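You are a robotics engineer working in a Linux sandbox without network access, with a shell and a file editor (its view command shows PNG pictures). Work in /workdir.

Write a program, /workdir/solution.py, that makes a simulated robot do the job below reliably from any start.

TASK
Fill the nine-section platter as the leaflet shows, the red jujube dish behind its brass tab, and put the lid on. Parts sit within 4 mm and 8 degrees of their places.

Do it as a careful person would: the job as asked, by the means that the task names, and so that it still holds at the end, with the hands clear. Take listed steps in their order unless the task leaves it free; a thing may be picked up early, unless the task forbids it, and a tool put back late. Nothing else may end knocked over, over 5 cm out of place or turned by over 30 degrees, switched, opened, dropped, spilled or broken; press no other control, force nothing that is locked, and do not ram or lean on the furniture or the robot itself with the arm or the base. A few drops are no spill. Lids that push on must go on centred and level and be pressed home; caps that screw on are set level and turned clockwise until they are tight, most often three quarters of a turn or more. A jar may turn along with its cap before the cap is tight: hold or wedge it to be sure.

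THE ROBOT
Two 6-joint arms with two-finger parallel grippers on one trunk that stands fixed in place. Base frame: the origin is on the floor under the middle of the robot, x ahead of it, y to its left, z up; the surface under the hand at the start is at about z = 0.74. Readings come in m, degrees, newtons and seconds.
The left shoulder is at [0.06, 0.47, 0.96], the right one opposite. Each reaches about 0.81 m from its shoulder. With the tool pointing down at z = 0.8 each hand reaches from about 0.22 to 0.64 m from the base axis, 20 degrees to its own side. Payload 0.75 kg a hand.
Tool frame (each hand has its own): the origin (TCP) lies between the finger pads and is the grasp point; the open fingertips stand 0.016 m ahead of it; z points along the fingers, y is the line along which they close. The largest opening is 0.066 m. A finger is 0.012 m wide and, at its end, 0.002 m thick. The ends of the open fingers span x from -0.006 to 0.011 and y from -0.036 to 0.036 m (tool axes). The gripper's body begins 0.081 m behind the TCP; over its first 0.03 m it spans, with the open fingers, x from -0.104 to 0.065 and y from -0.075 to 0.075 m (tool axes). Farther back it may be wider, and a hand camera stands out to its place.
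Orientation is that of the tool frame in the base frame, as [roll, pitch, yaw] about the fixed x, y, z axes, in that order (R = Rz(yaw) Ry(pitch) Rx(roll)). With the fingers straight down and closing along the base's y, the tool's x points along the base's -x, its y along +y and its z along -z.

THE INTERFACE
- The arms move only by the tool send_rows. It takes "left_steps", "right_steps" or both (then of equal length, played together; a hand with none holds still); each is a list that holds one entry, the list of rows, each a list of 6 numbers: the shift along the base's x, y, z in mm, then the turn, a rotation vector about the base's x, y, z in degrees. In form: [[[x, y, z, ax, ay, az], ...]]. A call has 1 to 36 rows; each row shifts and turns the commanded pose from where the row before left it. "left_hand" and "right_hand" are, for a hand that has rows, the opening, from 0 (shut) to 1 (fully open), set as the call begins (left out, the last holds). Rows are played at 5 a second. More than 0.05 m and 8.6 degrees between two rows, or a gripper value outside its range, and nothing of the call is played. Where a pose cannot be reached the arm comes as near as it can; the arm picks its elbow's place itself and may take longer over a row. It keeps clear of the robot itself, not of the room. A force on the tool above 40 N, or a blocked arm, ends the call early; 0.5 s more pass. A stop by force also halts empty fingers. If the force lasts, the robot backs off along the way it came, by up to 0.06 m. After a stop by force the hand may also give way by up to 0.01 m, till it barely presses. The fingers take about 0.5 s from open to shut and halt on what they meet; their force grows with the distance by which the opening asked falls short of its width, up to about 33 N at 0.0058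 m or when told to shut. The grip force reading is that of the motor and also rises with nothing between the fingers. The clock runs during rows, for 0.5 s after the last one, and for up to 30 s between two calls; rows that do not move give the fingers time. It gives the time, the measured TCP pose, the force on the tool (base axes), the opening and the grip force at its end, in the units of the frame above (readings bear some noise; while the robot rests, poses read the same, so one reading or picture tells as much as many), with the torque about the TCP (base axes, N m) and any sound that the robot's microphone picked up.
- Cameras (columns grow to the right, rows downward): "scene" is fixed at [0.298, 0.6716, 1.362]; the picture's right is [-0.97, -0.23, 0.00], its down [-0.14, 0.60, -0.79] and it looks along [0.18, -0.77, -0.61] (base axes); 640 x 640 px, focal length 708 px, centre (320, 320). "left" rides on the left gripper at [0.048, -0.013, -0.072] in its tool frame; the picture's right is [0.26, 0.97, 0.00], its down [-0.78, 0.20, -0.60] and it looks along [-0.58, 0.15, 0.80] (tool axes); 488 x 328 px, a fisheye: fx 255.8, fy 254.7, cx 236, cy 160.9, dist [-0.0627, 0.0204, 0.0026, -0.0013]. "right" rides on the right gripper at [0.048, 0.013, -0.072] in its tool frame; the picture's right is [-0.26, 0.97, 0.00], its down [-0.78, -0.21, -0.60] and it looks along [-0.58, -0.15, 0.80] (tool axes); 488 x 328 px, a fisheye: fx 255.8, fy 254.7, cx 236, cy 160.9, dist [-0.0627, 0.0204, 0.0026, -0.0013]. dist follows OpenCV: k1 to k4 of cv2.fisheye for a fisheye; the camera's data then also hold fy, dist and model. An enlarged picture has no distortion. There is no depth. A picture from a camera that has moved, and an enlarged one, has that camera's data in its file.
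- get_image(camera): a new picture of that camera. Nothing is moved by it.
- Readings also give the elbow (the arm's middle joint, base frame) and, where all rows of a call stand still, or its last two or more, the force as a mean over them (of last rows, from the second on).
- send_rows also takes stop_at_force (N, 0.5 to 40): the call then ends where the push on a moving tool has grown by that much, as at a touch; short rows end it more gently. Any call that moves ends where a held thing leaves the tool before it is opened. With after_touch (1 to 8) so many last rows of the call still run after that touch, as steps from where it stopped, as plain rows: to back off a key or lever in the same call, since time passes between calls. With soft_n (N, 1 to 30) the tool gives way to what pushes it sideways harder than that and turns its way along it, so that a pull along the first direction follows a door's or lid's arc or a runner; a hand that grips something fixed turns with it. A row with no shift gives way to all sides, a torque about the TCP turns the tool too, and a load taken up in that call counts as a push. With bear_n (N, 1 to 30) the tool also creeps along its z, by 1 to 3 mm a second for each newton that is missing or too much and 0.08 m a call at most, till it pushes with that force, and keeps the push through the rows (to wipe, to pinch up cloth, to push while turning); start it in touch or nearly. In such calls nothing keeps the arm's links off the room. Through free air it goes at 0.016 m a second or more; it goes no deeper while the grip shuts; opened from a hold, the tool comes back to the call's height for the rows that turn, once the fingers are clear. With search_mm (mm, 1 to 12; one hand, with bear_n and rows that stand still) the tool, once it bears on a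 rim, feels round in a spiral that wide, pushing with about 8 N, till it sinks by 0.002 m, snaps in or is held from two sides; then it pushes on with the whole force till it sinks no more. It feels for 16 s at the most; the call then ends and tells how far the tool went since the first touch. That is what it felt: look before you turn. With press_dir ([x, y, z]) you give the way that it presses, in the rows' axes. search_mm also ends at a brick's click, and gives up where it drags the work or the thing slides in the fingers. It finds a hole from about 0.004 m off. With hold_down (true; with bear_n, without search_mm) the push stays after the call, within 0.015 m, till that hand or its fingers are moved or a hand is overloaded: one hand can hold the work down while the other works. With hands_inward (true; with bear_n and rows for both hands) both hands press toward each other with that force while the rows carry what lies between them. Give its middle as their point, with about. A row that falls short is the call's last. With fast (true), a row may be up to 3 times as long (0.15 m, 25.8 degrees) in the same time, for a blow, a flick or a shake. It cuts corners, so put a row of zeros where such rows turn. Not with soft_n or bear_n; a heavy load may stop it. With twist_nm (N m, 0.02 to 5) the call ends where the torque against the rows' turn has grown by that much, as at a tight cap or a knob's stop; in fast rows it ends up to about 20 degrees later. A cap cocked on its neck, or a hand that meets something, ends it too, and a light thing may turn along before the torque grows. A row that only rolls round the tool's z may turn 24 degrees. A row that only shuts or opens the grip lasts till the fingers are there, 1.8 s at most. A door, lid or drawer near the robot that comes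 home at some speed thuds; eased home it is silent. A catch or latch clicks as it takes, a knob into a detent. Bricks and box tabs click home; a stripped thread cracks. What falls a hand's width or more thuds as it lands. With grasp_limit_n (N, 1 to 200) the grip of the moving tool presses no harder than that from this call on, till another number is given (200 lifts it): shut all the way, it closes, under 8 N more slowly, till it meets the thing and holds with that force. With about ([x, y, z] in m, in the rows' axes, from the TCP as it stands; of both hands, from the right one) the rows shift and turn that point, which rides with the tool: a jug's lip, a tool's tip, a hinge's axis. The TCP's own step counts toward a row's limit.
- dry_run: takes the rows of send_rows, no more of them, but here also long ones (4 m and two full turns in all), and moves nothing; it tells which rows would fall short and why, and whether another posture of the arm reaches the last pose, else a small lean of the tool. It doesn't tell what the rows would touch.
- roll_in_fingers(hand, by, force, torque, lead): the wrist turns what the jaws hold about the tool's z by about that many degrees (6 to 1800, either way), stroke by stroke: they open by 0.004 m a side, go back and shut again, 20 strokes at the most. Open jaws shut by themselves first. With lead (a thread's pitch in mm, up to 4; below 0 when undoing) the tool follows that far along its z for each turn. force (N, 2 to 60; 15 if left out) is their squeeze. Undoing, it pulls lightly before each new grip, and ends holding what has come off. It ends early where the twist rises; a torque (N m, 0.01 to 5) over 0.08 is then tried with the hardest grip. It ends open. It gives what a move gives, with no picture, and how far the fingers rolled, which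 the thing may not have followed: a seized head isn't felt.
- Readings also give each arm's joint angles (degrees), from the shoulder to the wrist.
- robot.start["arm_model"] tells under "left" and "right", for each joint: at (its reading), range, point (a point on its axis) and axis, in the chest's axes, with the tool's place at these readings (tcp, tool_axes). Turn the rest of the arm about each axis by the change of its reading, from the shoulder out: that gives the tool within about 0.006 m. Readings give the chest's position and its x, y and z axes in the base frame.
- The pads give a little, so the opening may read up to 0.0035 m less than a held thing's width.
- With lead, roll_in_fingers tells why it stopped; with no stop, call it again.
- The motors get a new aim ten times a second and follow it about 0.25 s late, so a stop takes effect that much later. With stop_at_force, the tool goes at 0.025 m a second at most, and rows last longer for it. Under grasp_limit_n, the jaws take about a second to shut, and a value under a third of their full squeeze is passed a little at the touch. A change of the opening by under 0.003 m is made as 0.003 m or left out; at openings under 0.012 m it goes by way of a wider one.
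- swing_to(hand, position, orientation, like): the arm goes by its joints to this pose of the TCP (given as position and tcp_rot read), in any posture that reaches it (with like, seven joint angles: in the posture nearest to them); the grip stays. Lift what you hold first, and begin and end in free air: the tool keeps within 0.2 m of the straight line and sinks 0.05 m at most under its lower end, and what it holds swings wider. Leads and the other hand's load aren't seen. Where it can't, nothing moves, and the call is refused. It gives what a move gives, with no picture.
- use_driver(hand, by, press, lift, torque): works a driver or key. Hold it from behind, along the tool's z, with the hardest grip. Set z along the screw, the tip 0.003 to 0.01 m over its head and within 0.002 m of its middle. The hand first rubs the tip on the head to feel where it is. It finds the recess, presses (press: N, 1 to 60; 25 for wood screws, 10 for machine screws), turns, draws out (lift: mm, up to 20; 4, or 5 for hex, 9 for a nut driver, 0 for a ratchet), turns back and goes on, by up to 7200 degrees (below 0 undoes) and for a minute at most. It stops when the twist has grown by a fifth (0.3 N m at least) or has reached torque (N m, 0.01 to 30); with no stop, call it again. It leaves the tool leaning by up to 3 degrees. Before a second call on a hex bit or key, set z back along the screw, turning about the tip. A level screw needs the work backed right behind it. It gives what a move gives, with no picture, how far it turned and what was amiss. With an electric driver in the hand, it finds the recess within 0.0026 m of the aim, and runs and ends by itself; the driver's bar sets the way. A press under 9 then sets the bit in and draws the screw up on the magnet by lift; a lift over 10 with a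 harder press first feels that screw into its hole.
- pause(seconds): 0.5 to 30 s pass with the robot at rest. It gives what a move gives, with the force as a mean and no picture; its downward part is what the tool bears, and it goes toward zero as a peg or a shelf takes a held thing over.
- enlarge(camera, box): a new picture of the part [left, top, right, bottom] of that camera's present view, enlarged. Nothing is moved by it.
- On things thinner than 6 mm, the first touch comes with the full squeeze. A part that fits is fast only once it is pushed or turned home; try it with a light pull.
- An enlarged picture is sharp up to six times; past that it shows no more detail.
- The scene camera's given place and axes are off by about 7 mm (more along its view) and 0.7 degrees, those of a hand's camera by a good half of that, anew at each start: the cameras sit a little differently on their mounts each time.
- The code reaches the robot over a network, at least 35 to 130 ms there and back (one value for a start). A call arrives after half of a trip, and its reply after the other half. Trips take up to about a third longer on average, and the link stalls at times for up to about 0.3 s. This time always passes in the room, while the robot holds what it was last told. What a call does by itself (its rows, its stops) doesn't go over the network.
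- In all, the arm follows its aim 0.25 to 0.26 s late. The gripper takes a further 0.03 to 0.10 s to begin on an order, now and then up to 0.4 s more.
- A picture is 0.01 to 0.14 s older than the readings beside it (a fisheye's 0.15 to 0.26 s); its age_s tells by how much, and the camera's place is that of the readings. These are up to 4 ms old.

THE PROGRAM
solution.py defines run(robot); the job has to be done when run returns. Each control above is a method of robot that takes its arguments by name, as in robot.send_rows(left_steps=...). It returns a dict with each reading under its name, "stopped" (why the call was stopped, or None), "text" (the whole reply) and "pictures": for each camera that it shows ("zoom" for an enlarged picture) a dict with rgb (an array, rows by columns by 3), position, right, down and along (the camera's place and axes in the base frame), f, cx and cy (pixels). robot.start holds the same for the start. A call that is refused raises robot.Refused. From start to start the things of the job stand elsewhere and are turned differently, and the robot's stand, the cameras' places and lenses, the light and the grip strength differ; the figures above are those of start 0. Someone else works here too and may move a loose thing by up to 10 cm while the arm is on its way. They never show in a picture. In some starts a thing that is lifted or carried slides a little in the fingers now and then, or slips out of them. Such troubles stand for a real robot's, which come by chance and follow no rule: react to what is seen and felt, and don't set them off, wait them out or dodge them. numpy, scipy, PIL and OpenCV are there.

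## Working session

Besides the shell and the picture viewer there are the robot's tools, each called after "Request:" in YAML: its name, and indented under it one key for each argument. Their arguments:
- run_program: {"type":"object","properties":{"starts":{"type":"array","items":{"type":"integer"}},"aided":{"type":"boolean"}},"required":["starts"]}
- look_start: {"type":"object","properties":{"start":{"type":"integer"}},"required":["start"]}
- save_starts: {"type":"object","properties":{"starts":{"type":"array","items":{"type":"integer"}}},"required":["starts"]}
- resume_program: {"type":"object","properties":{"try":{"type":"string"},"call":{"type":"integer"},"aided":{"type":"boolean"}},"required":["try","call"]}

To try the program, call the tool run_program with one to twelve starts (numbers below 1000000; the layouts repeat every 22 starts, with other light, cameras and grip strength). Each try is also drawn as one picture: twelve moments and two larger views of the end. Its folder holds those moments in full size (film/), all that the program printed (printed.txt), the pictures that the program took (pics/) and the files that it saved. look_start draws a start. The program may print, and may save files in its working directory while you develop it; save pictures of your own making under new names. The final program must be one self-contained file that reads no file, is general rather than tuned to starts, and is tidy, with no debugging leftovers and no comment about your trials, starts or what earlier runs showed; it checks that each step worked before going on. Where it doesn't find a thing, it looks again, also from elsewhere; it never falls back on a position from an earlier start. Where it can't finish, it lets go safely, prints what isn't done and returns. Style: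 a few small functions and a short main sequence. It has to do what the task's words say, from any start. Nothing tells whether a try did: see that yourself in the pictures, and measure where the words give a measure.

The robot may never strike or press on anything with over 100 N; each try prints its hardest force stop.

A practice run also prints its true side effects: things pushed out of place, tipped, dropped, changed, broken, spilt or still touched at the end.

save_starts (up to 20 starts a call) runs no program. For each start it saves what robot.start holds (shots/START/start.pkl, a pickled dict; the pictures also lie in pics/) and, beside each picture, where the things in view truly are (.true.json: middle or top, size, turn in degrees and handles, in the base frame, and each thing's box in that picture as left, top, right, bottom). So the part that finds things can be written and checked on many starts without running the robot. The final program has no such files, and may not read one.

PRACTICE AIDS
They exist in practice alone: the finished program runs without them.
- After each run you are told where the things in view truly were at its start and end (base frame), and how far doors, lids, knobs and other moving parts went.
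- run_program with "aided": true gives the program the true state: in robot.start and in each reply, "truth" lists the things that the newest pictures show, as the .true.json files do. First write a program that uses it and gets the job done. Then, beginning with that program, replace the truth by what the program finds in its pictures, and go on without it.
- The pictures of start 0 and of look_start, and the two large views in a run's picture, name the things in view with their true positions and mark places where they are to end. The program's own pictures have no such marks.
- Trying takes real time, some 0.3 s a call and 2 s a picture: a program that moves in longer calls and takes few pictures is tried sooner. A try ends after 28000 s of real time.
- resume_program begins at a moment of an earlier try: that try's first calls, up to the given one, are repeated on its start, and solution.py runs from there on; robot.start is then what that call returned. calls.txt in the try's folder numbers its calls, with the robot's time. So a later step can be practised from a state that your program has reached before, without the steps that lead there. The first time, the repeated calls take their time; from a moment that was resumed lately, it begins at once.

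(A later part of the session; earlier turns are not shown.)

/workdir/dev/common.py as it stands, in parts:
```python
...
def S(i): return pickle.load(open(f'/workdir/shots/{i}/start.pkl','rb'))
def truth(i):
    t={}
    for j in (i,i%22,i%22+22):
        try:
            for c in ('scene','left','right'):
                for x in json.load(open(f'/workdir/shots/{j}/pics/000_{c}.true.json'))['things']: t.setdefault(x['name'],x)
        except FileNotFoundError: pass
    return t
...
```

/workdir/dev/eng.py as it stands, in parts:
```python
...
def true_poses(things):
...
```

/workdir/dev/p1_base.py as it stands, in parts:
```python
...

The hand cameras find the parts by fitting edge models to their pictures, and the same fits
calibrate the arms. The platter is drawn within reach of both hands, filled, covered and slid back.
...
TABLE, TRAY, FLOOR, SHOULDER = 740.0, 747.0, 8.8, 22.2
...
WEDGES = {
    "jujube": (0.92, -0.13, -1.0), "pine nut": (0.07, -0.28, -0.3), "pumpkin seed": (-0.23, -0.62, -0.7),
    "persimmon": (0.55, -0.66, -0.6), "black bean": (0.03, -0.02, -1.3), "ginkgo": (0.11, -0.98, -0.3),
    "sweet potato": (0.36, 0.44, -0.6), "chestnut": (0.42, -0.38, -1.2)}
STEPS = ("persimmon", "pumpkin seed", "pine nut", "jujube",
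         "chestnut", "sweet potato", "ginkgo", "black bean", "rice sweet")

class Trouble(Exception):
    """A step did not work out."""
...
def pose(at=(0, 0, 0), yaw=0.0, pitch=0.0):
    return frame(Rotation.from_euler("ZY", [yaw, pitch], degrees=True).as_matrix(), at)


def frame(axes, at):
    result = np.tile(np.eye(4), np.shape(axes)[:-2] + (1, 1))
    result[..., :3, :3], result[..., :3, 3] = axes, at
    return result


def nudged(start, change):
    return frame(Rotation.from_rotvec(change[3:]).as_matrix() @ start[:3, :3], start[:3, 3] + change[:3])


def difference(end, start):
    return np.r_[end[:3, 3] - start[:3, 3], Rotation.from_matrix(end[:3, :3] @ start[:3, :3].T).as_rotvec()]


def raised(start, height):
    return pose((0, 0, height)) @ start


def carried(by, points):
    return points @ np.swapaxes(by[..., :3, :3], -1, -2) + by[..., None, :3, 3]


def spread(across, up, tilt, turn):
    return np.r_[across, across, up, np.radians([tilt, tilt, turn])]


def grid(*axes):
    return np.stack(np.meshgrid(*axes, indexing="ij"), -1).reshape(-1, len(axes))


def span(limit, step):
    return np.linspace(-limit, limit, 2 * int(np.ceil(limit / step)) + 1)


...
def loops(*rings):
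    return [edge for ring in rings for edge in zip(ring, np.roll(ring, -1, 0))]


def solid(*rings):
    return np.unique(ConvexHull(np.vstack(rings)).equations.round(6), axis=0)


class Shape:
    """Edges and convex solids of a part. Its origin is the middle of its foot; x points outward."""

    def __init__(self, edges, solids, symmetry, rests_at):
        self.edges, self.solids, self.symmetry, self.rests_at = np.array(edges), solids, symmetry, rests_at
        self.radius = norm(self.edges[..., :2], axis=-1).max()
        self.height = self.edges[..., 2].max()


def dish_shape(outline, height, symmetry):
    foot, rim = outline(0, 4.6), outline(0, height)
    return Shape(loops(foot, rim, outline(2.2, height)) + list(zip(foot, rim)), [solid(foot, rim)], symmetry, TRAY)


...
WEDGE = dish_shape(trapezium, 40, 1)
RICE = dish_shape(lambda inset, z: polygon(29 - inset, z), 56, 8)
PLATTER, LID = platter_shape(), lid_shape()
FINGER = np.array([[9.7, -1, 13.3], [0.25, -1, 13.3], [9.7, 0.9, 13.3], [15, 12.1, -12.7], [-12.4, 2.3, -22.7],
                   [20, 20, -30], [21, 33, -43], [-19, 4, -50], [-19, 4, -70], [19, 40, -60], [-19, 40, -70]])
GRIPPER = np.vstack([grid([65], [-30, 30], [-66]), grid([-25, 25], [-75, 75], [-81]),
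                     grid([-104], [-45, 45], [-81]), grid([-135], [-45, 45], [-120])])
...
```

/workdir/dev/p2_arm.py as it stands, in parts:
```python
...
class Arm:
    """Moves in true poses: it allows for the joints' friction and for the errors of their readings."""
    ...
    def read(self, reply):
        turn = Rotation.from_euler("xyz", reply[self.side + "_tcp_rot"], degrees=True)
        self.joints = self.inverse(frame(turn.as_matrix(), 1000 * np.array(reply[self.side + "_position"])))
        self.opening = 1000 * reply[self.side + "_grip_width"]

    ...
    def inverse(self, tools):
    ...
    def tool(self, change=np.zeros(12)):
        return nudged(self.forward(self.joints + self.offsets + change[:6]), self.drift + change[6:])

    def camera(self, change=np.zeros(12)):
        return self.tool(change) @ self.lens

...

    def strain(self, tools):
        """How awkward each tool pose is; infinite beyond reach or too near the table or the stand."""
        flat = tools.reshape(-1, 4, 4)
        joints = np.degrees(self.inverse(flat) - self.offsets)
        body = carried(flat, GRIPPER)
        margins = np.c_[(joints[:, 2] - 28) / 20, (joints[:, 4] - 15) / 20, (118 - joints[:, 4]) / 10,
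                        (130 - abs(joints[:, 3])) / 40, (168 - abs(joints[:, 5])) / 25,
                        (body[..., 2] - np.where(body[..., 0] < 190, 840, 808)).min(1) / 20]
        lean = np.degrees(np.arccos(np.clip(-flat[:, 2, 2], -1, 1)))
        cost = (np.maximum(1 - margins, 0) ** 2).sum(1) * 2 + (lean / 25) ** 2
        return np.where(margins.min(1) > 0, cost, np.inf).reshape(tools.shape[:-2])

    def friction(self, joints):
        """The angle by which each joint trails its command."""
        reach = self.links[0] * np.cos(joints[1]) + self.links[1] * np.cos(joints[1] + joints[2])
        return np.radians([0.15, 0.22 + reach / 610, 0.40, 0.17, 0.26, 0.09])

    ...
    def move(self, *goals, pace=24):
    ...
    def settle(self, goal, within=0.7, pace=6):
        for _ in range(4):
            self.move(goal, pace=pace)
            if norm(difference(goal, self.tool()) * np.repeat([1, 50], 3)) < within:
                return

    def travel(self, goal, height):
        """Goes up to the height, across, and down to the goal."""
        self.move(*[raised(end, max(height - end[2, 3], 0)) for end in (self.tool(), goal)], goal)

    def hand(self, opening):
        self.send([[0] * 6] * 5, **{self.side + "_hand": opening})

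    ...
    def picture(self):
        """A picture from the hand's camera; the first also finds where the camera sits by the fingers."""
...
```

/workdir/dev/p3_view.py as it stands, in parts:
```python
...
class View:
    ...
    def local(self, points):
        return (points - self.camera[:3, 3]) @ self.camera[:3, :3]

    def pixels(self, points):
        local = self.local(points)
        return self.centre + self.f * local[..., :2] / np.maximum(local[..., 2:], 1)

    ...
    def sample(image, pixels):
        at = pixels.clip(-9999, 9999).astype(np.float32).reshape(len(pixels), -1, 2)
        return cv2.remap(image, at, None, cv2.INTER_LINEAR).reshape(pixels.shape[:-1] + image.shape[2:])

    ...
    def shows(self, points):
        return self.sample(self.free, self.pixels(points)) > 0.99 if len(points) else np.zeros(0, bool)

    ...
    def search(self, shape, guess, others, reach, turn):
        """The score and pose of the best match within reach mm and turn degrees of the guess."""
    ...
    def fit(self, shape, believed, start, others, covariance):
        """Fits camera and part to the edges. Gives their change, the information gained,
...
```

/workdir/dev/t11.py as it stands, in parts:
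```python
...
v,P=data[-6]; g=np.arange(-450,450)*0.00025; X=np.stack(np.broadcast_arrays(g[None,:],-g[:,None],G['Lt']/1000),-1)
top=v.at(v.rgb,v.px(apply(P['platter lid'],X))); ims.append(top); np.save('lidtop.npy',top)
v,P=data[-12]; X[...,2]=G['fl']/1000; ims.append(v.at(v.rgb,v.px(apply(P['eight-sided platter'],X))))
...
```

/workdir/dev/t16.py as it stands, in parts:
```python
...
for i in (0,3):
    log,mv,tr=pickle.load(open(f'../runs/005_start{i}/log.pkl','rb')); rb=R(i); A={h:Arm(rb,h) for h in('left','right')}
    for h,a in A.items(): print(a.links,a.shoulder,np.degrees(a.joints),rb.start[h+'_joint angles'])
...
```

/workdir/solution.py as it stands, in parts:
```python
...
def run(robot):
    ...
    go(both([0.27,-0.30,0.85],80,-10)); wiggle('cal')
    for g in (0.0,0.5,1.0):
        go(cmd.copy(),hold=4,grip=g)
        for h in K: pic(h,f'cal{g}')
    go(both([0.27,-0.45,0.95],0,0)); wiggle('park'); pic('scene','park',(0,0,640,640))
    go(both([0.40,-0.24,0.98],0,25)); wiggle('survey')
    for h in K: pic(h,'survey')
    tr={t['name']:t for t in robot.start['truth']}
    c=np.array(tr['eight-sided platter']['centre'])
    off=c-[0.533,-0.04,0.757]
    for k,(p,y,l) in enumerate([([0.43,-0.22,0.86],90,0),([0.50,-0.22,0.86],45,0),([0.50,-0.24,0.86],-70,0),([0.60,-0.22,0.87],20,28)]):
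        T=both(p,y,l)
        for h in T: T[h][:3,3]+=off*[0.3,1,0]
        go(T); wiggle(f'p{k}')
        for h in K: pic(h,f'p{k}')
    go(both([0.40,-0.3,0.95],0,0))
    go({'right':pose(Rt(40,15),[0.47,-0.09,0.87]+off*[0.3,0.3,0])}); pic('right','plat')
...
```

View /workdir/dev/a.png

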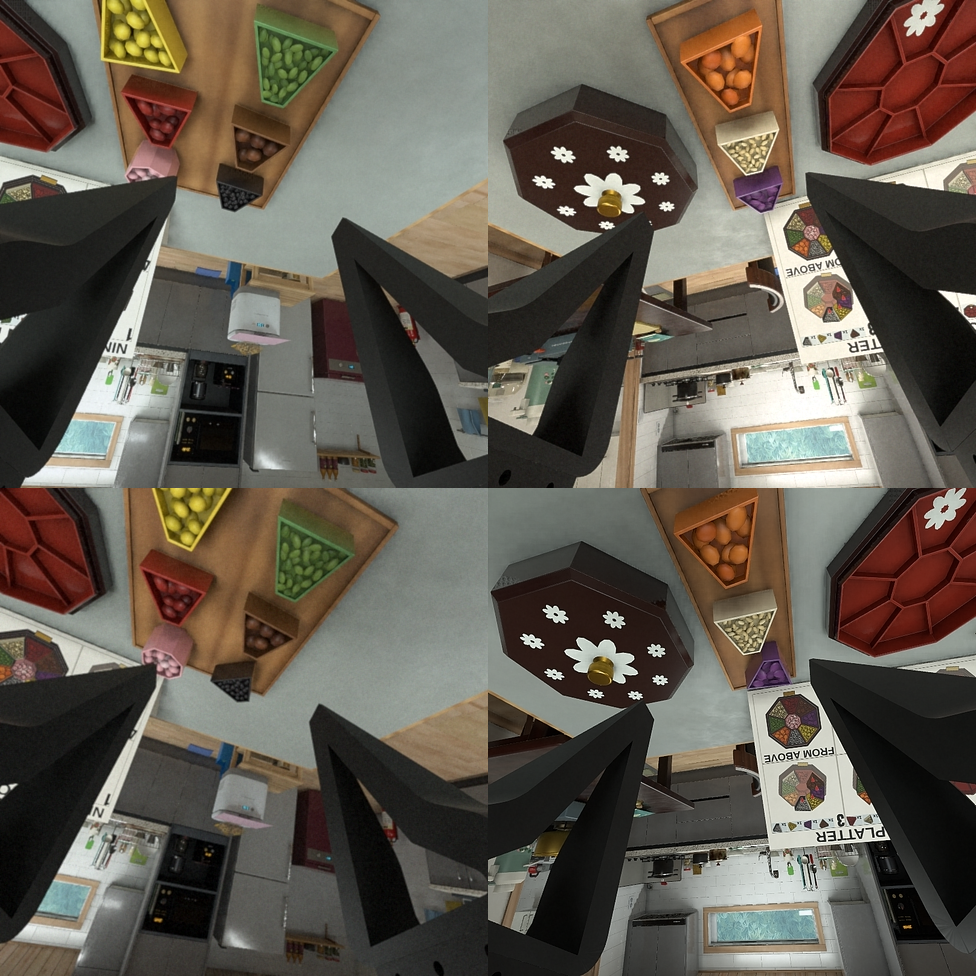

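```bash
cd /workdir/dev; python - <<'E'
s=open('p2_arm.py').read()
a=s.index('    def strain(self'); b=s.index('    def friction(self')
s=s[:a]+'''    def strain(self, tools, obstacles):
        """How awkward each tool pose is; infinite beyond reach or where the gripper would touch something."""
        flat = tools.reshape(-1, 4, 4)
        _, _, elbow, forearm, wrist, roll = np.degrees(self.inverse(flat) - self.offsets).T
        margins = np.c_[(elbow - 28) / 20, (wrist - 15) / 20, (118 - wrist) / 10,
                        (130 - abs(forearm)) / 40, (168 - abs(roll)) / 25]
        within = margins.min(1) > 0
        body = (clearance(carried(flat[within], GRIPPER), obstacles) - 8) / 20
        tips = clearance(carried(flat[within], FINGERTIPS), obstacles) / 8
        lean = np.degrees(np.arccos(np.clip(-flat[within, 2, 2], -1, 1)))
        lacking = np.maximum(1 - np.c_[margins[within], body, tips.clip(0)], 0)
        cost = np.full(len(flat), np.inf)
        cost[within] = np.where(body > 0, 2 * (lacking ** 2).sum(1) + (lean / 25) ** 2, np.inf)
        return cost.reshape(tools.shape[:-2])

'''+s[b:]
open('p2_arm.py','w').write(s)
s=open('p1_base.py').read()
a=s.index('GRIPPER = ')
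s=s[:a]+'''GRIPPER = np.vstack([grid([62], [-30, 0, 30], [-63]), grid([-25, 25], [-75, -40, 40, 75], [-81]),
                     grid([-65, -104], [-45, 0, 45], [-81]), grid([-135], [-45, 0, 45], [-120])])
FINGERTIPS = grid([5], [-36, 36], [13])


def fingers(opening):
    return [(FINGER + [0, opening / 2, 0]) * [1, side, 1] for side in (1, -1)]


def clearance(points, obstacles):
    """The least distance of each set of points from the table, the robot's stand and the obstacles."""
    x, y, z = np.moveaxis(points, -1, 0)
    gaps = [z - TABLE, np.maximum(x - 177, z - 831)]
    for thing in obstacles:
        at, shape = thing.pose[:3, 3], thing.shape
        gaps.append(np.maximum(np.hypot(x - at[0], y - at[1]) - shape.radius, z - at[2] - shape.height))
    return np.min(gaps, (0, -1))


class Thing:
    """A part on the table. Its pose is None while it is not known where it is."""

    def __init__(self, shape, name=None):
        self.shape, self.name, self.pose, self.colours = shape, name, None, []

    def correct(self, change):
        if self.pose is not None:
            self.pose = nudged(self.pose, change)


'''
s=s.replace('''STEPS = (''','''COLOURS = {**WEDGES, "rice sweet": (0.25, 0.02, -0.1)}
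STEPS = (''')
s=s.replace('''        self.height = self.edges[..., 2].max()
''','''        self.height = self.edges[..., 2].max()
        self.filling = filling
''').replace("symmetry, rests_at):\n","symmetry, rests_at, filling=None):\n")
s=s.replace('''    return Shape(loops(foot, rim, outline(2.2, height)) + list(zip(foot, rim)), [solid(foot, rim)], symmetry, TRAY)
''','''    filling = np.vstack([(rim + share * (np.roll(rim, 1, 0) - rim)) * [scale, scale, 1]
                         for share, scale in grid(np.arange(0, 1, 0.1), np.linspace(0.2, 0.95, 8))])
    edges = loops(foot, rim, outline(2.2, height)) + list(zip(foot, rim))
    return Shape(edges, [solid(foot, rim)], symmetry, TRAY, filling)
''')
open('p1_base.py','w').write(s)
E
cat > p4_scene.py <<'E'
# ---------------------------------------------------------------- what is where

def colour_gap(colour, name):
    """How unlike the named dish a colour is; glare and shade may make it paler or deeper."""
    wanted = np.array(COLOURS[name]) * np.linspace([0.6, 0.6, 1], [1.3, 1.3, 1], 8)
    return norm((colour - wanted) * [1, 1, 0.2], axis=1).min()


class Scene:
    """The parts' poses and the arms' errors, estimated together by a Kalman filter."""

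    def __init__(self, robot):
        self.arms = [Arm(robot, side) for side in ("right", "left")]
        self.platter, self.lid = Thing(PLATTER, "platter"), Thing(LID, "lid")
        self.wedges = [Thing(WEDGE, name) for name in WEDGES]
        self.things = [self.platter, self.lid, Thing(RICE, "rice sweet")] + self.wedges
        self.index = dict(zip(self.arms + self.things, np.split(np.arange(90), [12, *range(24, 90, 6)])))
        self.covariance = np.zeros((90, 90))
        for arm in self.arms:
            self.doubt(self.index[arm][:6], np.radians([1, 1.2, 1.8, 2, 2.5, 4]))

    def named(self, name):
        return next(thing for thing in self.things if thing.name == name)

    def known(self, but=None):
        return [thing for thing in self.things if thing.pose is not None and thing is not but]

    def bodies(self, but):
        return [(thing.shape, thing.pose) for thing in self.known(but)]

    def doubt(self, index, deviations):
        self.covariance[index], self.covariance[:, index] = 0, 0
        self.covariance[index, index] = deviations ** 2

    def put(self, thing, at, deviations):
        thing.pose = at
        self.doubt(self.index[thing], deviations)

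    def link(self, arm, thing):
        """How the camera's and the thing's pose follow from the estimated values."""
        link = np.zeros((12, 90))
        link[:6, self.index[arm]] = np.transpose([difference(arm.camera(d), arm.camera()) for d in 1e-4 * np.eye(12)]) / 1e-4
        link[6:, self.index[thing]] = np.eye(6)
        return link

    def confirm(self, arm, view, thing, start):
        """Fits the thing from the starting pose, and learns from the fit if the picture bears it out."""
        link = self.link(arm, thing)
        prior = link @ self.covariance @ link.T
        change, information, share, count = view.fit(thing.shape, thing.pose, start, self.bodies(thing), prior)
        if share < 0.8 or count < 15:
            return False
        if thing.shape.filling is not None:
            colour = view.colour(carried(start, thing.shape.filling))
            names = WEDGES if thing.shape is WEDGE and not thing.colours else [thing.name]
            if colour is None or min(colour_gap(colour, name) for name in names) > 0.2:
                return False
            thing.colours.append(colour)
        gain = self.covariance @ link.T @ inv(prior)
        self.covariance -= gain @ (prior - inv(inv(prior) + information)) @ gain.T
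        for part, index in self.index.items():
            part.correct(gain[index] @ change)
        view.camera = arm.camera()
        return True

    def track(self, arm, view, thing):
        """Looks for a known thing near where it should be."""
        corners = carried(thing.pose, thing.shape.edges[:, 0])
        if view.shows(corners).mean() < 0.25 or norm(view.local(corners), axis=1).min() > 380:
            return False
        lever = np.cross(np.eye(3), thing.pose[:3, 3] - view.camera[:3, 3])
        relative = (np.c_[-np.eye(6), np.eye(6)] + np.pad(-lever.T, ((0, 3), (3, 6)))) @ self.link(arm, thing)
        deviations = np.sqrt(np.diag(relative @ self.covariance @ relative.T))
        _, start = view.search(thing.shape, thing.pose, self.bodies(thing), min(3 * deviations[:2].max() + 3, 40),
                               min(3 * np.degrees(deviations[5]) + 1, 20))
        return self.confirm(arm, view, thing, start)

    def look(self, arm):
        """Takes a picture and brings the things in it up to date. Gives the view and the things seen."""
        arm.drift = np.zeros(6)
        self.doubt(self.index[arm][6:], spread(1.5, 2, 0.5, 0.3))
        for thing in self.known():
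            self.covariance[self.index[thing], self.index[thing]] += spread(0.7, 0.1, 0.05, 0.5) ** 2
        view = arm.picture()
        view.camera = arm.camera()
        holders = [holder for holder in self.arms if holder.held]
        for holder in holders:
            self.put(holder.held, holder.tool() @ holder.grip, spread(2.5, 3, 4, 2))
        seen = [thing for thing in self.known(arm.held) if self.track(arm, view, thing)]
        if arm.held:
            arm.held.pose = arm.tool() @ arm.grip
            seen += [arm.held] * self.track(arm, view, arm.held)
        for holder in holders:
            if holder.held in seen:
                holder.grip = inv(holder.tool()) @ holder.held.pose
        return view, seen

    def discover(self, arm, view, shape):
        """Searches the whole picture for the missing things of this shape."""
        cells = grid(np.arange(230, 720, 60), np.arange(-600, 601, 60), [shape.rests_at])
        cells = cells[view.shows(cells + [0, 0, shape.height]) & (norm(view.local(cells), axis=1) < 450)]
        yaws = range(0, 360 if shape is WEDGE else 45, 15)
        matches = [max((view.search(shape, pose(cell, yaw), [], 32, 7.5) for yaw in yaws), key=lambda m: m[0])
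                   for cell in cells]
        for score, at in sorted(matches, key=lambda m: -m[0]):
            thing = next((thing for thing in self.things if thing.shape is shape and thing.pose is None), None)
            if thing is None or score < (0.3 if shape.rests_at == TRAY else 0.18):
                break
            taken = any(norm(other.pose[:2, 3] - at[:2, 3]) < other.shape.radius for other in self.known())
            if taken or view.shows(carried(at, shape.edges[:, 0])).mean() < 0.7:
                continue
            if shape is PLATTER:
                at = facing_tab(view, at)
            loose = shape.rests_at == TRAY
            self.put(thing, at, spread(30, 4 if loose else 0.3, 1.5 if loose else 0.1, 20))
            if not self.confirm(arm, view, thing, at):
                thing.pose = None

    def name_wedges(self):
        found = [wedge for wedge in self.wedges if wedge.colours]
        gaps = [[colour_gap(np.median(wedge.colours, 0), name) for name in WEDGES] for wedge in found]
        names = [list(WEDGES)[k] for k in linear_sum_assignment(np.reshape(gaps, (-1, 8)))[1]]
        names += [name for name in WEDGES if name not in names]
        for wedge, name in zip(found + [wedge for wedge in self.wedges if wedge not in found], names):
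            wedge.name = name

    def survey(self, near=(520, -40)):
        """Looks over the table, from near the given place first, until every thing is found."""
        for place in sorted(OUTLOOKS, key=lambda place: norm(np.subtract(place, near))):
            if len(self.known()) == len(self.things):
                break
            arm = self.use(self.arms[place[1] > 0])
            arm.travel(pose((place[0] - 65, place[1], 990), 0, 165), 900)
            view, _ = self.look(arm)
            for shape in (PLATTER, LID, RICE, WEDGE):
                if any(thing.shape is shape and thing.pose is None for thing in self.things):
                    self.discover(arm, view, shape)
                if self.platter.pose is None:
                    break
        self.name_wedges()

    def use(self, arm):
        """Gets the other arm out of this one's way."""
        for other in self.arms:
            if other is not arm and other.sign * other.tool()[1, 3] < 330:
                park(other)
        return arm

    def seats(self, thing):
        """The poses in which the thing is in its place."""
        if thing.shape is WEDGE:
            return [pose(yaw=45 * list(WEDGES).index(thing.name)) @ pose((63.3, 0, FLOOR))]
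        return [pose((0, 0, SHOULDER if thing is self.lid else FLOOR), 45 * k) for k in range(8)]

    def seated(self, thing):
        errors = [difference(thing.pose, self.platter.pose @ seat) for seat in self.seats(thing)]
        error = min(errors, key=lambda e: abs(e[5]))
        return norm(error[:2]) < 3.2 and abs(error[2]) < 2.5 and norm(error[3:5]) < 0.06 and abs(error[5]) < 0.12


def facing_tab(view, at):
    """Turns the platter's pose so that x points to the brass tab and the white flower behind it."""
    marks = np.vstack([grid(span(12, 3) + 66, span(12, 3), [FLOOR]), grid([109, 112, 115], span(18, 3), [14.5])])

    def brightness(turned):
        points = carried(turned, marks)
        points = points[view.shows(points) & (np.arange(len(marks)) < 81)]
        return view.sample(view.image, view.pixels(points))[:, 1].mean() if len(points) else 0
    return max((at @ pose(yaw=45 * k) for k in range(8)), key=brightness)


def park(arm):
    arm.travel(pose((300, 400 * arm.sign, 960), -20 * arm.sign, 180), 900)


OUTLOOKS = [(520, -60), (460, -330), (600, -330), (460, 210), (600, 210), (500, 60),
            (330, -100), (330, 200), (330, -400), (600, -150), (600, 380), (480, 400), (520, -500)]


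E
cat > p5_job.py <<'E'
# ---------------------------------------------------------------- handling

LEANS = (0, 10, -10, 17, -17, 24, -24, 30, 35, 40)


def grasps(shape, into_platter):
    """Tool poses in a part's frame. They lean only about the line along which the fingers close."""
    if shape is WEDGE:
        holds = [(90, 0), (-90, 0)] + [(0, 2), (180, 2)] * (not into_platter)
    else:
        holds = [(turn, 0) for turn in range(0, 360, 45)]
    depth = 19 if shape is LID else 10 if into_platter else 18
    return np.array([pose((x, 0, shape.height - depth / 2), turn, 180 - lean) @ pose((-5, 0, depth / 2 - 13.3))
                     for turn, x in holds for lean in LEANS])


def free_spots(scene, thing):
    """Poses on the bare table at which a dish can be set down to be taken anew."""
    places = grid([235, 275, 315], np.arange(-300, 301, 30), [TABLE])
    for other in scene.known(thing):
        places = places[norm(places[:, :2] - other.pose[:2, 3], axis=1) > other.shape.radius + thing.shape.radius + 5]
    return np.array([pose(place, yaw) for place in places for yaw in range(0, 360 // thing.shape.symmetry, 30)])


def plan(scene, thing):
    """The arm, the grasp, and either the seat or a spot on the table for the thing's next move."""
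    others, seats = scene.known(thing), np.array(scene.seats(thing))
    fine, rough = grasps(thing.shape, True), grasps(thing.shape, False)
    spots = free_spots(scene, thing)
    seating = {arm: arm.strain(scene.platter.pose @ seats[:, None] @ fine, others) for arm in scene.arms}
    onward = np.min([(arm.strain(spots[:, None] @ fine, others) + seating[arm].min(0)).min(1) for arm in scene.arms], 0)
    options = []
    for arm in scene.arms:
        for holds, targets, later in ((fine, seats, seating[arm]),
                                      (rough, spots, arm.strain(spots[:, None] @ rough, others) + onward[:, None] + 4)):
            costs = arm.strain(thing.pose @ holds, others) + later
            target, hold = np.unravel_index(costs.argmin(), costs.shape)
            options.append((costs.min(), arm, holds[hold], targets[target], targets is seats))
    cost, *best = min(options, key=lambda option: option[0])
    if np.isinf(cost):
        raise Trouble(f"no way to reach the {thing.name}")
    return best


def approach(arm, goal, stages, watch):
    """Comes down toward goal() by stages (height, tolerance), looking and correcting at each."""
    for height, tolerance in stages:
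        for _ in range(4):
            arm.settle(raised(goal(), height), tolerance * 0.6)
            watch()
            if norm(difference(raised(goal(), height), arm.tool()) * [1, 1, 0.4, 30, 30, 40]) < tolerance:
                break


def see(scene, arm, *things):
    _, seen = scene.look(arm)
    for thing in things:
        if thing not in seen:
            raise Trouble(f"the {thing.name} is not where it was")


def pick(scene, arm, thing, grasp):
    depth = thing.shape.height - carried(grasp, FINGERTIPS)[:, 2].min()
    scene.use(arm).travel(raised(thing.pose @ grasp, depth + 40), 880)
    approach(arm, lambda: thing.pose @ grasp, [(depth + 40, 12), (depth + 7, 1.3)], lambda: see(scene, arm, thing))
    arm.settle(thing.pose @ grasp, 1.2)
    arm.hand(0)
    if arm.opening < 15:
        raise Trouble(f"the fingers missed the {thing.name}")
    arm.held, arm.grip = thing, inv(arm.tool()) @ thing.pose
    arm.move(raised(arm.tool(), 25), pace=8)
    if thing is not scene.lid:
        see(scene, arm, thing)


def place(scene, arm, thing, target, in_platter):
    def goal():
        return (scene.platter.pose @ target if in_platter else target) @ inv(arm.grip)

    eye = next(other for other in scene.arms if (other is arm) != (thing is scene.lid))
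    stages = [(50, 2), (29, 1.2), (14, 1.0)] if in_platter else [(15, 4)]
    arm.travel(raised(goal(), stages[0][0]), 830 + arm.tool()[2, 3] - (arm.tool() @ arm.grip)[2, 3])
    if eye is not arm:
        eye.travel(watch_post(scene, eye), 900)
    approach(arm, goal, stages, lambda: see(scene, eye, thing, *[scene.platter] * in_platter))
    arm.move(raised(goal(), -1), pace=4)
    see(scene, eye, thing)
    arm.hand(1)
    arm.held = None
    arm.move(raised(arm.tool(), 35), pace=8)
    scene.put(thing, thing.pose, spread(2, 3, 3, 3))
    see(scene, eye, thing, *[scene.platter] * in_platter)


def watch_post(scene, arm):
    return pose(scene.platter.pose[:3, 3] + [0, 240 * arm.sign, 130], -90 * arm.sign, 145)


def install(scene, name):
    for _ in range(5):
        thing = scene.named(name)
        if scene.seated(thing):
            return
        arm, grasp, target, in_platter = plan(scene, thing)
        pick(scene, arm, thing, grasp)
        place(scene, arm, thing, target, in_platter)


def slide(scene, goal):
    """Draws the empty platter nearer by its wall, or pushes the covered one away, with two fingertips."""
    platter = scene.platter
    face = min((platter.pose @ pose(yaw=45 * k) for k in range(8)), key=lambda at: at[0, 0])
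    shift = np.r_[goal - platter.pose[:2, 3], 0]
    pull = shift[0] < 0
    tips = (76, 0, 19) if pull else (128, 0, 50)
    starts = np.array([face @ pose(tips, 180, 180 - lean) @ pose((-5, 0, -13.3)) for lean in (5, 10, 15, 20, 25, 30)])
    ends = pose(shift + [-8 if pull else 16, 0, 0]) @ starts
    costs = np.array([arm.strain(starts, []) + arm.strain(ends, []) for arm in scene.arms])
    which, k = np.unravel_index(costs.argmin(), costs.shape)
    arm, hold = scene.use(scene.arms[which]), inv(platter.pose) @ starts[k]
    arm.travel(raised(starts[k], 60), 880)
    see(scene, arm, platter)
    arm.hand(0.65)
    arm.settle(platter.pose @ hold, 2)
    arm.move(ends[k], pace=8)
    arm.move(pose((10 if pull else -10, 0, 0)) @ arm.tool(), raised(arm.tool(), 70))
    arm.hand(1)
    for thing in [platter] + [thing for thing in scene.known(platter) if scene.seated(thing)]:
        scene.put(thing, pose(shift) @ thing.pose, spread(7, 0.3, 0.1, 4))
    see(scene, arm, platter)


def run(robot):
    scene = Scene(robot)
    for arm in scene.arms:
        arm.travel(pose((270, 300 * arm.sign, 860), -80 * arm.sign, 190), 860)
        arm.picture()
    scene.survey()
    home = scene.platter.pose[:2, 3].copy()
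    slide(scene, np.array([360, home[1]]))
    for name in STEPS + ("lid",):
        install(scene, name)
    slide(scene, home)
    for arm in scene.arms:
        park(arm)
E
cat > dbg.py <<'E'


# ==== development log
import pickle as _pk, time as _time, traceback as _tb
np.set_printoptions(precision=1, suppress=True, linewidth=200)
_LOG, _CALLS, _ST = [], [], {'n': 0, 'pic': -1, 'truth': {}}
def _say(*a): _LOG.append(f"[{_ST['n']} p{_ST['pic']}] " + ' '.join(str(x) for x in a))
def _deg(d): return d * np.repeat([1, 180 / np.pi], 3)
class _Robot:
    def __init__(s, r): s.r, s.start, s.Refused = r, r.start, r.Refused
    def __getattr__(s, k):
        def f(**kw):
            out = getattr(s.r, k)(**kw); _ST['n'] += 1; _ST['pic'] += k == 'enlarge'
            _CALLS.append((k, kw, out))
            if k == 'enlarge' and out.get('truth'): _ST['truth'] = {t['name']: t for t in out['truth']}
            if out.get('stopped'): _say('STOPPED', out['stopped'])
            for w in ('thud', 'sound', 'click'):
                if k != 'enlarge' and w in out.get('text', ''): _say('SOUND', [l for l in out['text'].split('\n') if w in l]); break
            return out
        return f
def _wrap(owner, name, before=None, after=None):
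    f = owner[name] if isinstance(owner, dict) else getattr(owner, name)
    def g(*a, **k):
        if before: before(*a, **k)
        r = f(*a, **k)
        if after: after(r, *a, **k)
        return r
    owner.__setitem__(name, g) if isinstance(owner, dict) else setattr(owner, name, g)
def _true(t):
    x = next((v for k, v in _ST['truth'].items() if (t.name + ' dish' == k or k == {'platter': 'eight-sided platter', 'lid': 'platter lid'}.get(t.name))), None)
    if x is None or t.pose is None: return ''
    c = carried(t.pose, np.array([[8 * (t.shape is PLATTER), 0, t.shape.height / 2]]))[0] - 1000 * np.array(x['centre'])
    p = 360 / t.shape.symmetry; dy = (np.degrees(np.arctan2(t.pose[1, 0], t.pose[0, 0])) - x['yaw'] + 90 + p / 2) % p - p / 2
    return f"err{c}{dy:.0f}" + (f" TILT{x['tilt']}" if x['tilt'] else '')
_SHOTS = []
def _looked(r, sc, arm):
    v, seen = r
    _SHOTS.append((_ST['pic'], v.camera.copy(), [(t.name, t.pose.copy(), t in seen) for t in sc.known()]))
    _say('look', arm.side, ' '.join(_ST.pop('fits', [])), '|', *[f"{t.name[:4]} {_true(t)}" for t in seen if t is _ST.get('thing') or t is sc.platter])
def _fitted(r, v, shape, *a): _ST['last'] = r
def _confirmed(r, sc, arm, v, t, start): _ST.setdefault('fits', []).append(f"{'' if r else '!'}{t.name[:4]}:{_ST['last'][2]:.2f}/{_ST['last'][3]}")
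def _moved(r, arm, *goals, **k): _say('  move', arm.side, 'miss', _deg(difference(arm.tool(), goals[-1])), 'F', np.array(_CALLS[-1][2][arm.side + '_force']), f'w{arm.opening:.1f}')
def _planned(r, sc, t):
    _ST['thing'] = t; g = r[1]
    _say('PLAN', t.name, r[0].side, 'at', t.pose[:3, 3], f"turn {np.degrees(np.arctan2(-g[0,1],g[1,1])):.0f} lean {np.degrees(np.arcsin(g[2,0]*-1)):.0f}", 'seat' if r[3] else f'spot {r[2][:2,3]}')
def _rel(sc, t):
    e = min((difference(t.pose, sc.platter.pose @ s) for s in sc.seats(t)), key=lambda e: abs(e[5])); return _deg(e)
_wrap(Scene, 'look', after=_looked); _wrap(View, 'fit', after=_fitted); _wrap(Scene, 'confirm', after=_confirmed); _wrap(Arm, 'move', after=_moved)
_wrap(Arm, 'hand', after=lambda r, arm, o: _say('  hand', o, f'w{arm.opening:.1f}', _CALLS[-1][2][arm.side + '_grasp_force']))
_wrap(Scene, 'survey', after=lambda r, sc, *a: _say('SURVEY', *_ST.pop('fits', []), *[f"{t.name[:4]}{t.pose[:3,3]}" for t in sc.known()], *[np.degrees(a.offsets) for a in sc.arms]))
_wrap(globals(), 'plan', after=_planned)
_wrap(globals(), 'pick', after=lambda r, sc, arm, t, g: _say('PICKED', t.name, 'grip', _deg(difference(inv(arm.grip), g))))
_wrap(globals(), 'place', after=lambda r, sc, arm, t, tg, inp: _say('PLACED', t.name, _rel(sc, t) if inp else _deg(difference(t.pose, tg))))
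_wrap(globals(), 'slide', after=lambda r, sc, goal: _say('SLID', goal, sc.platter.pose[:3, 3]))
_run = run
def run(robot):
    t0 = _time.process_time()
    try: _run(_Robot(robot))
    except Exception as e: _say('EXC', _tb.format_exc()); print('EXC', repr(e))
    print('calls', _ST['n'], 'pics', _ST['pic'] + 1, 'cpu', round(_time.process_time() - t0))
    open('log.txt', 'w').write('\n'.join(_LOG) + '\n'); _pk.dump((robot.start, _CALLS, _SHOTS), open('log.pkl', 'wb'))
E
cat > build.sh <<'E'
#!/bin/bash
cd /workdir/dev; cat p1_base.py p2_arm.py p3_view.py p4_scene.py p5_job.py > core.py
if [ "$1" = final ]; then cp core.py ../solution.py; else cat core.py dbg.py > ../solution.py; fi
cd ..; python -c "import solution"
E
chmod +x build.sh; ./build.sh
cat > t17.py <<'E'
from common import S,truth,pickle
import eng,time
from core import *
np.set_printoptions(precision=1,suppress=True,linewidth=170)
class R:
    def __init__(s,i): s.start=S(i)
    def enlarge(s,**k): return {'pictures':{'zoom':s.p}}
for i in (0,3):
    log,mv,tr=pickle.load(open(f'../runs/005_start{i}/log.pkl','rb')); rb=R(i); sc=Scene(rb); A={a.side:a for a in sc.arms}
    for t,h,p,r,_ in sorted(log,key=lambda l:(l[0]!='cal1.0',l[0]!='survey',l[1]=='left')):
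        if h=='scene' or t in('cal0.0','cal0.5'): continue
        a=A[h]; a.read(r); rb.p=p; t0=time.time()
        if t=='cal1.0': a.picture(); continue
        v,seen=sc.look(a); t1=time.time()
        for sh in (PLATTER,LID,RICE,WEDGE):
            if any(x.shape is sh and x.pose is None for x in sc.things): sc.discover(a,v,sh)
        sc.name_wedges()
        print(h,t,[x.name[:4] for x in seen],len(sc.known()),np.degrees(a.offsets),round(t1-t0,1),round(time.time()-t1,1))
    P=eng.true_poses([x for x in truth(i).values() if 'leaf' not in x['name']])
    for x in sc.known():
        k=next(k for k in P if k.startswith(x.name+' d') or k=={'platter':'eight-sided platter','lid':'platter lid'}.get(x.name)); T=P[k].copy(); T[:3,3]*=1000
        print(x.name,difference(x.pose,T)*np.repeat([1,57.3],3))
    sc.platter.pose[0,3]=360
    for n in STEPS+('lid',):
        x=sc.named(n)
        if x.pose is None: continue
        t0=time.time(); a,g,tg,inp=plan(sc,x); print(n,a.side,np.degrees(np.arcsin(-g[2,0])).round(),inp,tg[:3,3],round(time.time()-t0,1)); x.pose=sc.platter.pose@sc.seats(x)[0]
E
python t17.py
```

```text
right survey [] 5 [-0.1  0.   0.1  1.7  0.4  1.4] 0.4 4.8
left survey ['plat'] 9 [ 0.3 -0.6 -0.3 -0.4  3.2 -1.1] 0.4 1.5
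right p0 ['plat', 'pers', 'pine'] 10 [-0.3  0.   0.   1.3  1.1  3.2] 0.4 3.3
right p1 ['plat', 'pers', 'pine'] 10 [-0.2 -0.   0.1  1.2  1.1  3.5] 0.4 0.3
right p2 ['lid', 'pers', 'pine'] 10 [-0.2 -0.1  0.2  1.3  1.   3.6] 0.4 0.3
right p3 ['swee'] 10 [-0.2 -0.   0.1  1.3  1.   3.6] 0.4 0.2
right plat ['plat'] 10 [-0.2 -0.   0.2  1.3  1.1  3.5] 0.4 0.3
right lid ['lid'] 10 [-0.2 -0.   0.1  1.4  1.1  3.5] 0.4 0.2
left p0 ['plat', 'ches', 'pump', 'gink'] 10 [ 0.5 -0.  -0.3 -0.3  2.5 -0.9] 0.4 0.3
left p1 ['juju', 'ches', 'gink'] 11 [ 0.5  0.1 -0.3 -0.3  2.4 -0.9] 0.4 0.3
left p2 ['ches', 'pump'] 11 [ 0.5  0.  -0.2 -0.3  2.4 -1. ] 0.4 0.0
left p3 ['rice', 'blac'] 11 [ 0.4 -0.1 -0.1 -0.2  2.4 -1.3] 0.4 0.0
left plat ['plat', 'juju'] 11 [ 0.3  0.1 -0.2 -0.3  2.3 -1.4] 0.4 0.0
platter [-4.1 -0.4 -0.1  0.  -0.   0.1]
lid [  -4.4   -1.7    0.1    0.    -0.  -179.9]
rice sweet [ -3.4   1.3  -0.4   0.3   0.1 -44.8]
persimmon [-4.2 -1.1  0.1  0.2 -0.5 -0.4]
sweet potato [-4.6 -1.4 -0.6  0.   0.1 -0.4]
pine nut [-4.3 -1.1  0.4  0.1 -0.3 -0.4]
black bean [-3.2  1.8 -0.3 -0.1  0.2  0. ]
jujube [-3.3  1.  -0.9  0.1 -0.3  0.2]
chestnut [-4.3  1.6  0.1 -0.1  0.  -0.1]
pumpkin seed [-4.7  1.6  0.6  0.3 -0.1 -0.2]
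ginkgo [-4.3  1.3  0.2  0.1 -0.2 -0.3]
persimmon right 0.0 True [-44.8  44.8   8.8] 0.2
pumpkin seed left 0.0 False [235.  90. 740.] 0.2
pine nut right 0.0 True [44.8 44.8  8.8] 0.2
jujube left 10.0 True [63.3  0.   8.8] 0.2
chestnut left 0.0 True [ 44.8 -44.8   8.8] 0.2
sweet potato right 30.0 True [ -0.  -63.3   8.8] 0.2
ginkgo left 10.0 True [-44.8 -44.8   8.8] 0.2
black bean left 10.0 False [235.  90. 740.] 0.2
rice sweet left 17.0 True [0.  0.  8.8] 0.1
lid right 0.0 True [ 0.   0.  22.2] 0.1
right survey [] 5 [-0.  -0.1 -0.3 -0.2  2.1 -1.8] 0.3 4.1
left survey [] 9 [ 0.1 -0.6 -0.3 -0.7 -0.9 -2.6] 0.4 1.5
right p0 ['plat', 'pine', 'pers'] 10 [ 0.2  0.3 -0.5 -1.   2.6  0.5] 0.4 3.4
right p1 ['plat', 'pine', 'pers', 'swee'] 10 [ 0.2  0.3 -0.5 -1.1  2.5  0.3] 0.4 0.3
right p2 ['lid', 'pine', 'pers', 'swee'] 10 [ 0.1  0.4 -0.6 -1.   2.4 -0.2] 0.4 0.3
right p3 ['swee'] 10 [ 0.1  0.4 -0.6 -1.   2.4 -0.1] 0.4 0.2
right plat ['plat', 'swee'] 10 [ 0.1  0.3 -0.5 -1.   2.4 -0.3] 0.4 0.3
right lid ['lid'] 10 [ 0.1  0.4 -0.7 -1.   2.5 -0.1] 0.4 0.2
left p0 ['plat', 'ches', 'pump', 'gink'] 10 [-0.3 -0.  -0.3  0.2 -1.3 -6.9] 0.4 0.3
left p1 ['ches', 'juju', 'gink'] 11 [-0.4 -0.2  0.   0.2 -1.5 -7. ] 0.4 0.4
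left p2 ['ches', 'pump'] 11 [-0.4 -0.3  0.2  0.3 -1.5 -7.3] 0.4 0.0
left p3 ['rice', 'blac'] 11 [-0.5 -0.3  0.3  0.3 -1.5 -7.6] 0.4 0.0
left plat ['plat', 'juju'] 11 [-0.6 -0.1 -0.   0.2 -1.5 -7.8] 0.4 0.0
platter [ 1.1 -7.2 -0.1 -0.  -0.  -0.5]
lid [ -5.8  -7.    0.1   0.   -0.  179.1]
rice sweet [  4.   -6.4   0.7   0.2  -0.4 178.8]
pine nut [-2.9 -6.5 -0.3  0.1  0.  -0.4]
persimmon [-3.  -5.4 -0.1 -0.2 -0.  -0.4]
sweet potato [-2.  -8.7 -0.4 -0.1 -0.1 -0.5]
black bean [ 6.6 -6.2  0.7  0.4 -0.5 -0.8]
chestnut [ 4.7 -4.8 -0.  -0.5 -0.1 -1. ]
jujube [ 4.7 -5.8 -1.5  0.2 -0.4 -0.5]
pumpkin seed [ 4.9 -4.   0.4 -0.7 -0.2 -0.8]
ginkgo [ 3.1 -3.6  0.5  0.1 -0.2 -0.9]
persimmon right 0.0 True [-44.8  44.8   8.8] 0.2
pumpkin seed left 0.0 False [235.  90. 740.] 0.2
pine nut right 0.0 True [44.8 44.8  8.8] 0.2
jujube left 0.0 True [63.3  0.   8.8] 0.2
chestnut left 0.0 True [ 44.8 -44.8   8.8] 0.2
sweet potato right -10.0 False [ 315. -270.  740.] 0.2
ginkgo left 10.0 True [-44.8 -44.8   8.8] 0.2
black bean left -17.0 False [235.  90. 740.] 0.2
rice sweet left -24.0 True [0.  0.  8.8] 0.1
lid right 0.0 True [ 0.   0.  22.2] 0.1
```

Request:
run_program:
  starts: [0]
  aided: true

```text
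start 0: the program ran to its end; ended at 1001 s after 640 calls; force stops 0; side effects: platter rice sweet is still touched; picture: runs/006_start0/film.png
truly, at the start (base frame, m): eight-sided platter middle [0.534, -0.045, 0.757], turned -87.0 degrees; jujube dish middle [0.525, 0.16, 0.767], turned -87.0 degrees; pine nut dish middle [0.539, -0.239, 0.767], turned -96.0 degrees; pumpkin seed dish middle [0.431, 0.27, 0.767], turned -88.0 degrees; persimmon dish middle [0.445, -0.235, 0.767], turned -89.0 degrees; black bean dish middle [0.619, 0.27, 0.767], turned -94.0 degrees; ginkgo dish middle [0.437, 0.14, 0.767], turned 100.0 degrees; sweet potato dish middle [0.633, -0.243, 0.767], turned -89.0 degrees; chestnut dish middle [0.525, 0.27, 0.767], turned -94.0 degrees; rice sweet dish middle [0.608, 0.149, 0.775], turned 152.0 degrees; platter lid middle [0.52, -0.425, 0.779], turned -90.0 degrees; slim dish tray middle [0.539, -0.239, 0.745], turned -92.0 degrees; wide dish tray middle [0.525, 0.215, 0.745], turned -90.0 degrees
truly, at the end (base frame, m): eight-sided platter middle [0.37, -0.044, 0.757], turned -88.0 degrees; jujube dish middle [0.314, -0.046, 0.769], turned -88.0 degrees; pine nut dish middle [0.335, -0.091, 0.769], turned -42.0 degrees; pumpkin seed dish middle [0.381, -0.107, 0.769], turned 2.0 degrees; persimmon dish middle [0.424, -0.088, 0.769], turned 48.0 degrees; black bean dish middle [0.44, -0.042, 0.769], turned 92.0 degrees; ginkgo dish middle [0.42, 0.003, 0.769], turned 138.0 degrees; sweet potato dish middle [0.375, 0.02, 0.769], turned -178.0 degrees; chestnut dish middle [0.331, -0.001, 0.769], turned -133.0 degrees; rice sweet dish middle [0.379, -0.039, 0.787], turned 94.0 degrees; platter lid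 middle [0.52, -0.425, 0.779], turned -90.0 degrees; slim dish tray middle [0.539, -0.239, 0.745], turned -92.0 degrees; wide dish tray middle [0.525, 0.215, 0.745], turned -90.0 degrees; nine-section platter leaflet middle [0.807, -0.045, 0.873], turned -92.0 degrees
EXC Trouble('the platter is not where it was')
calls 640 pics 148 cpu 86
```

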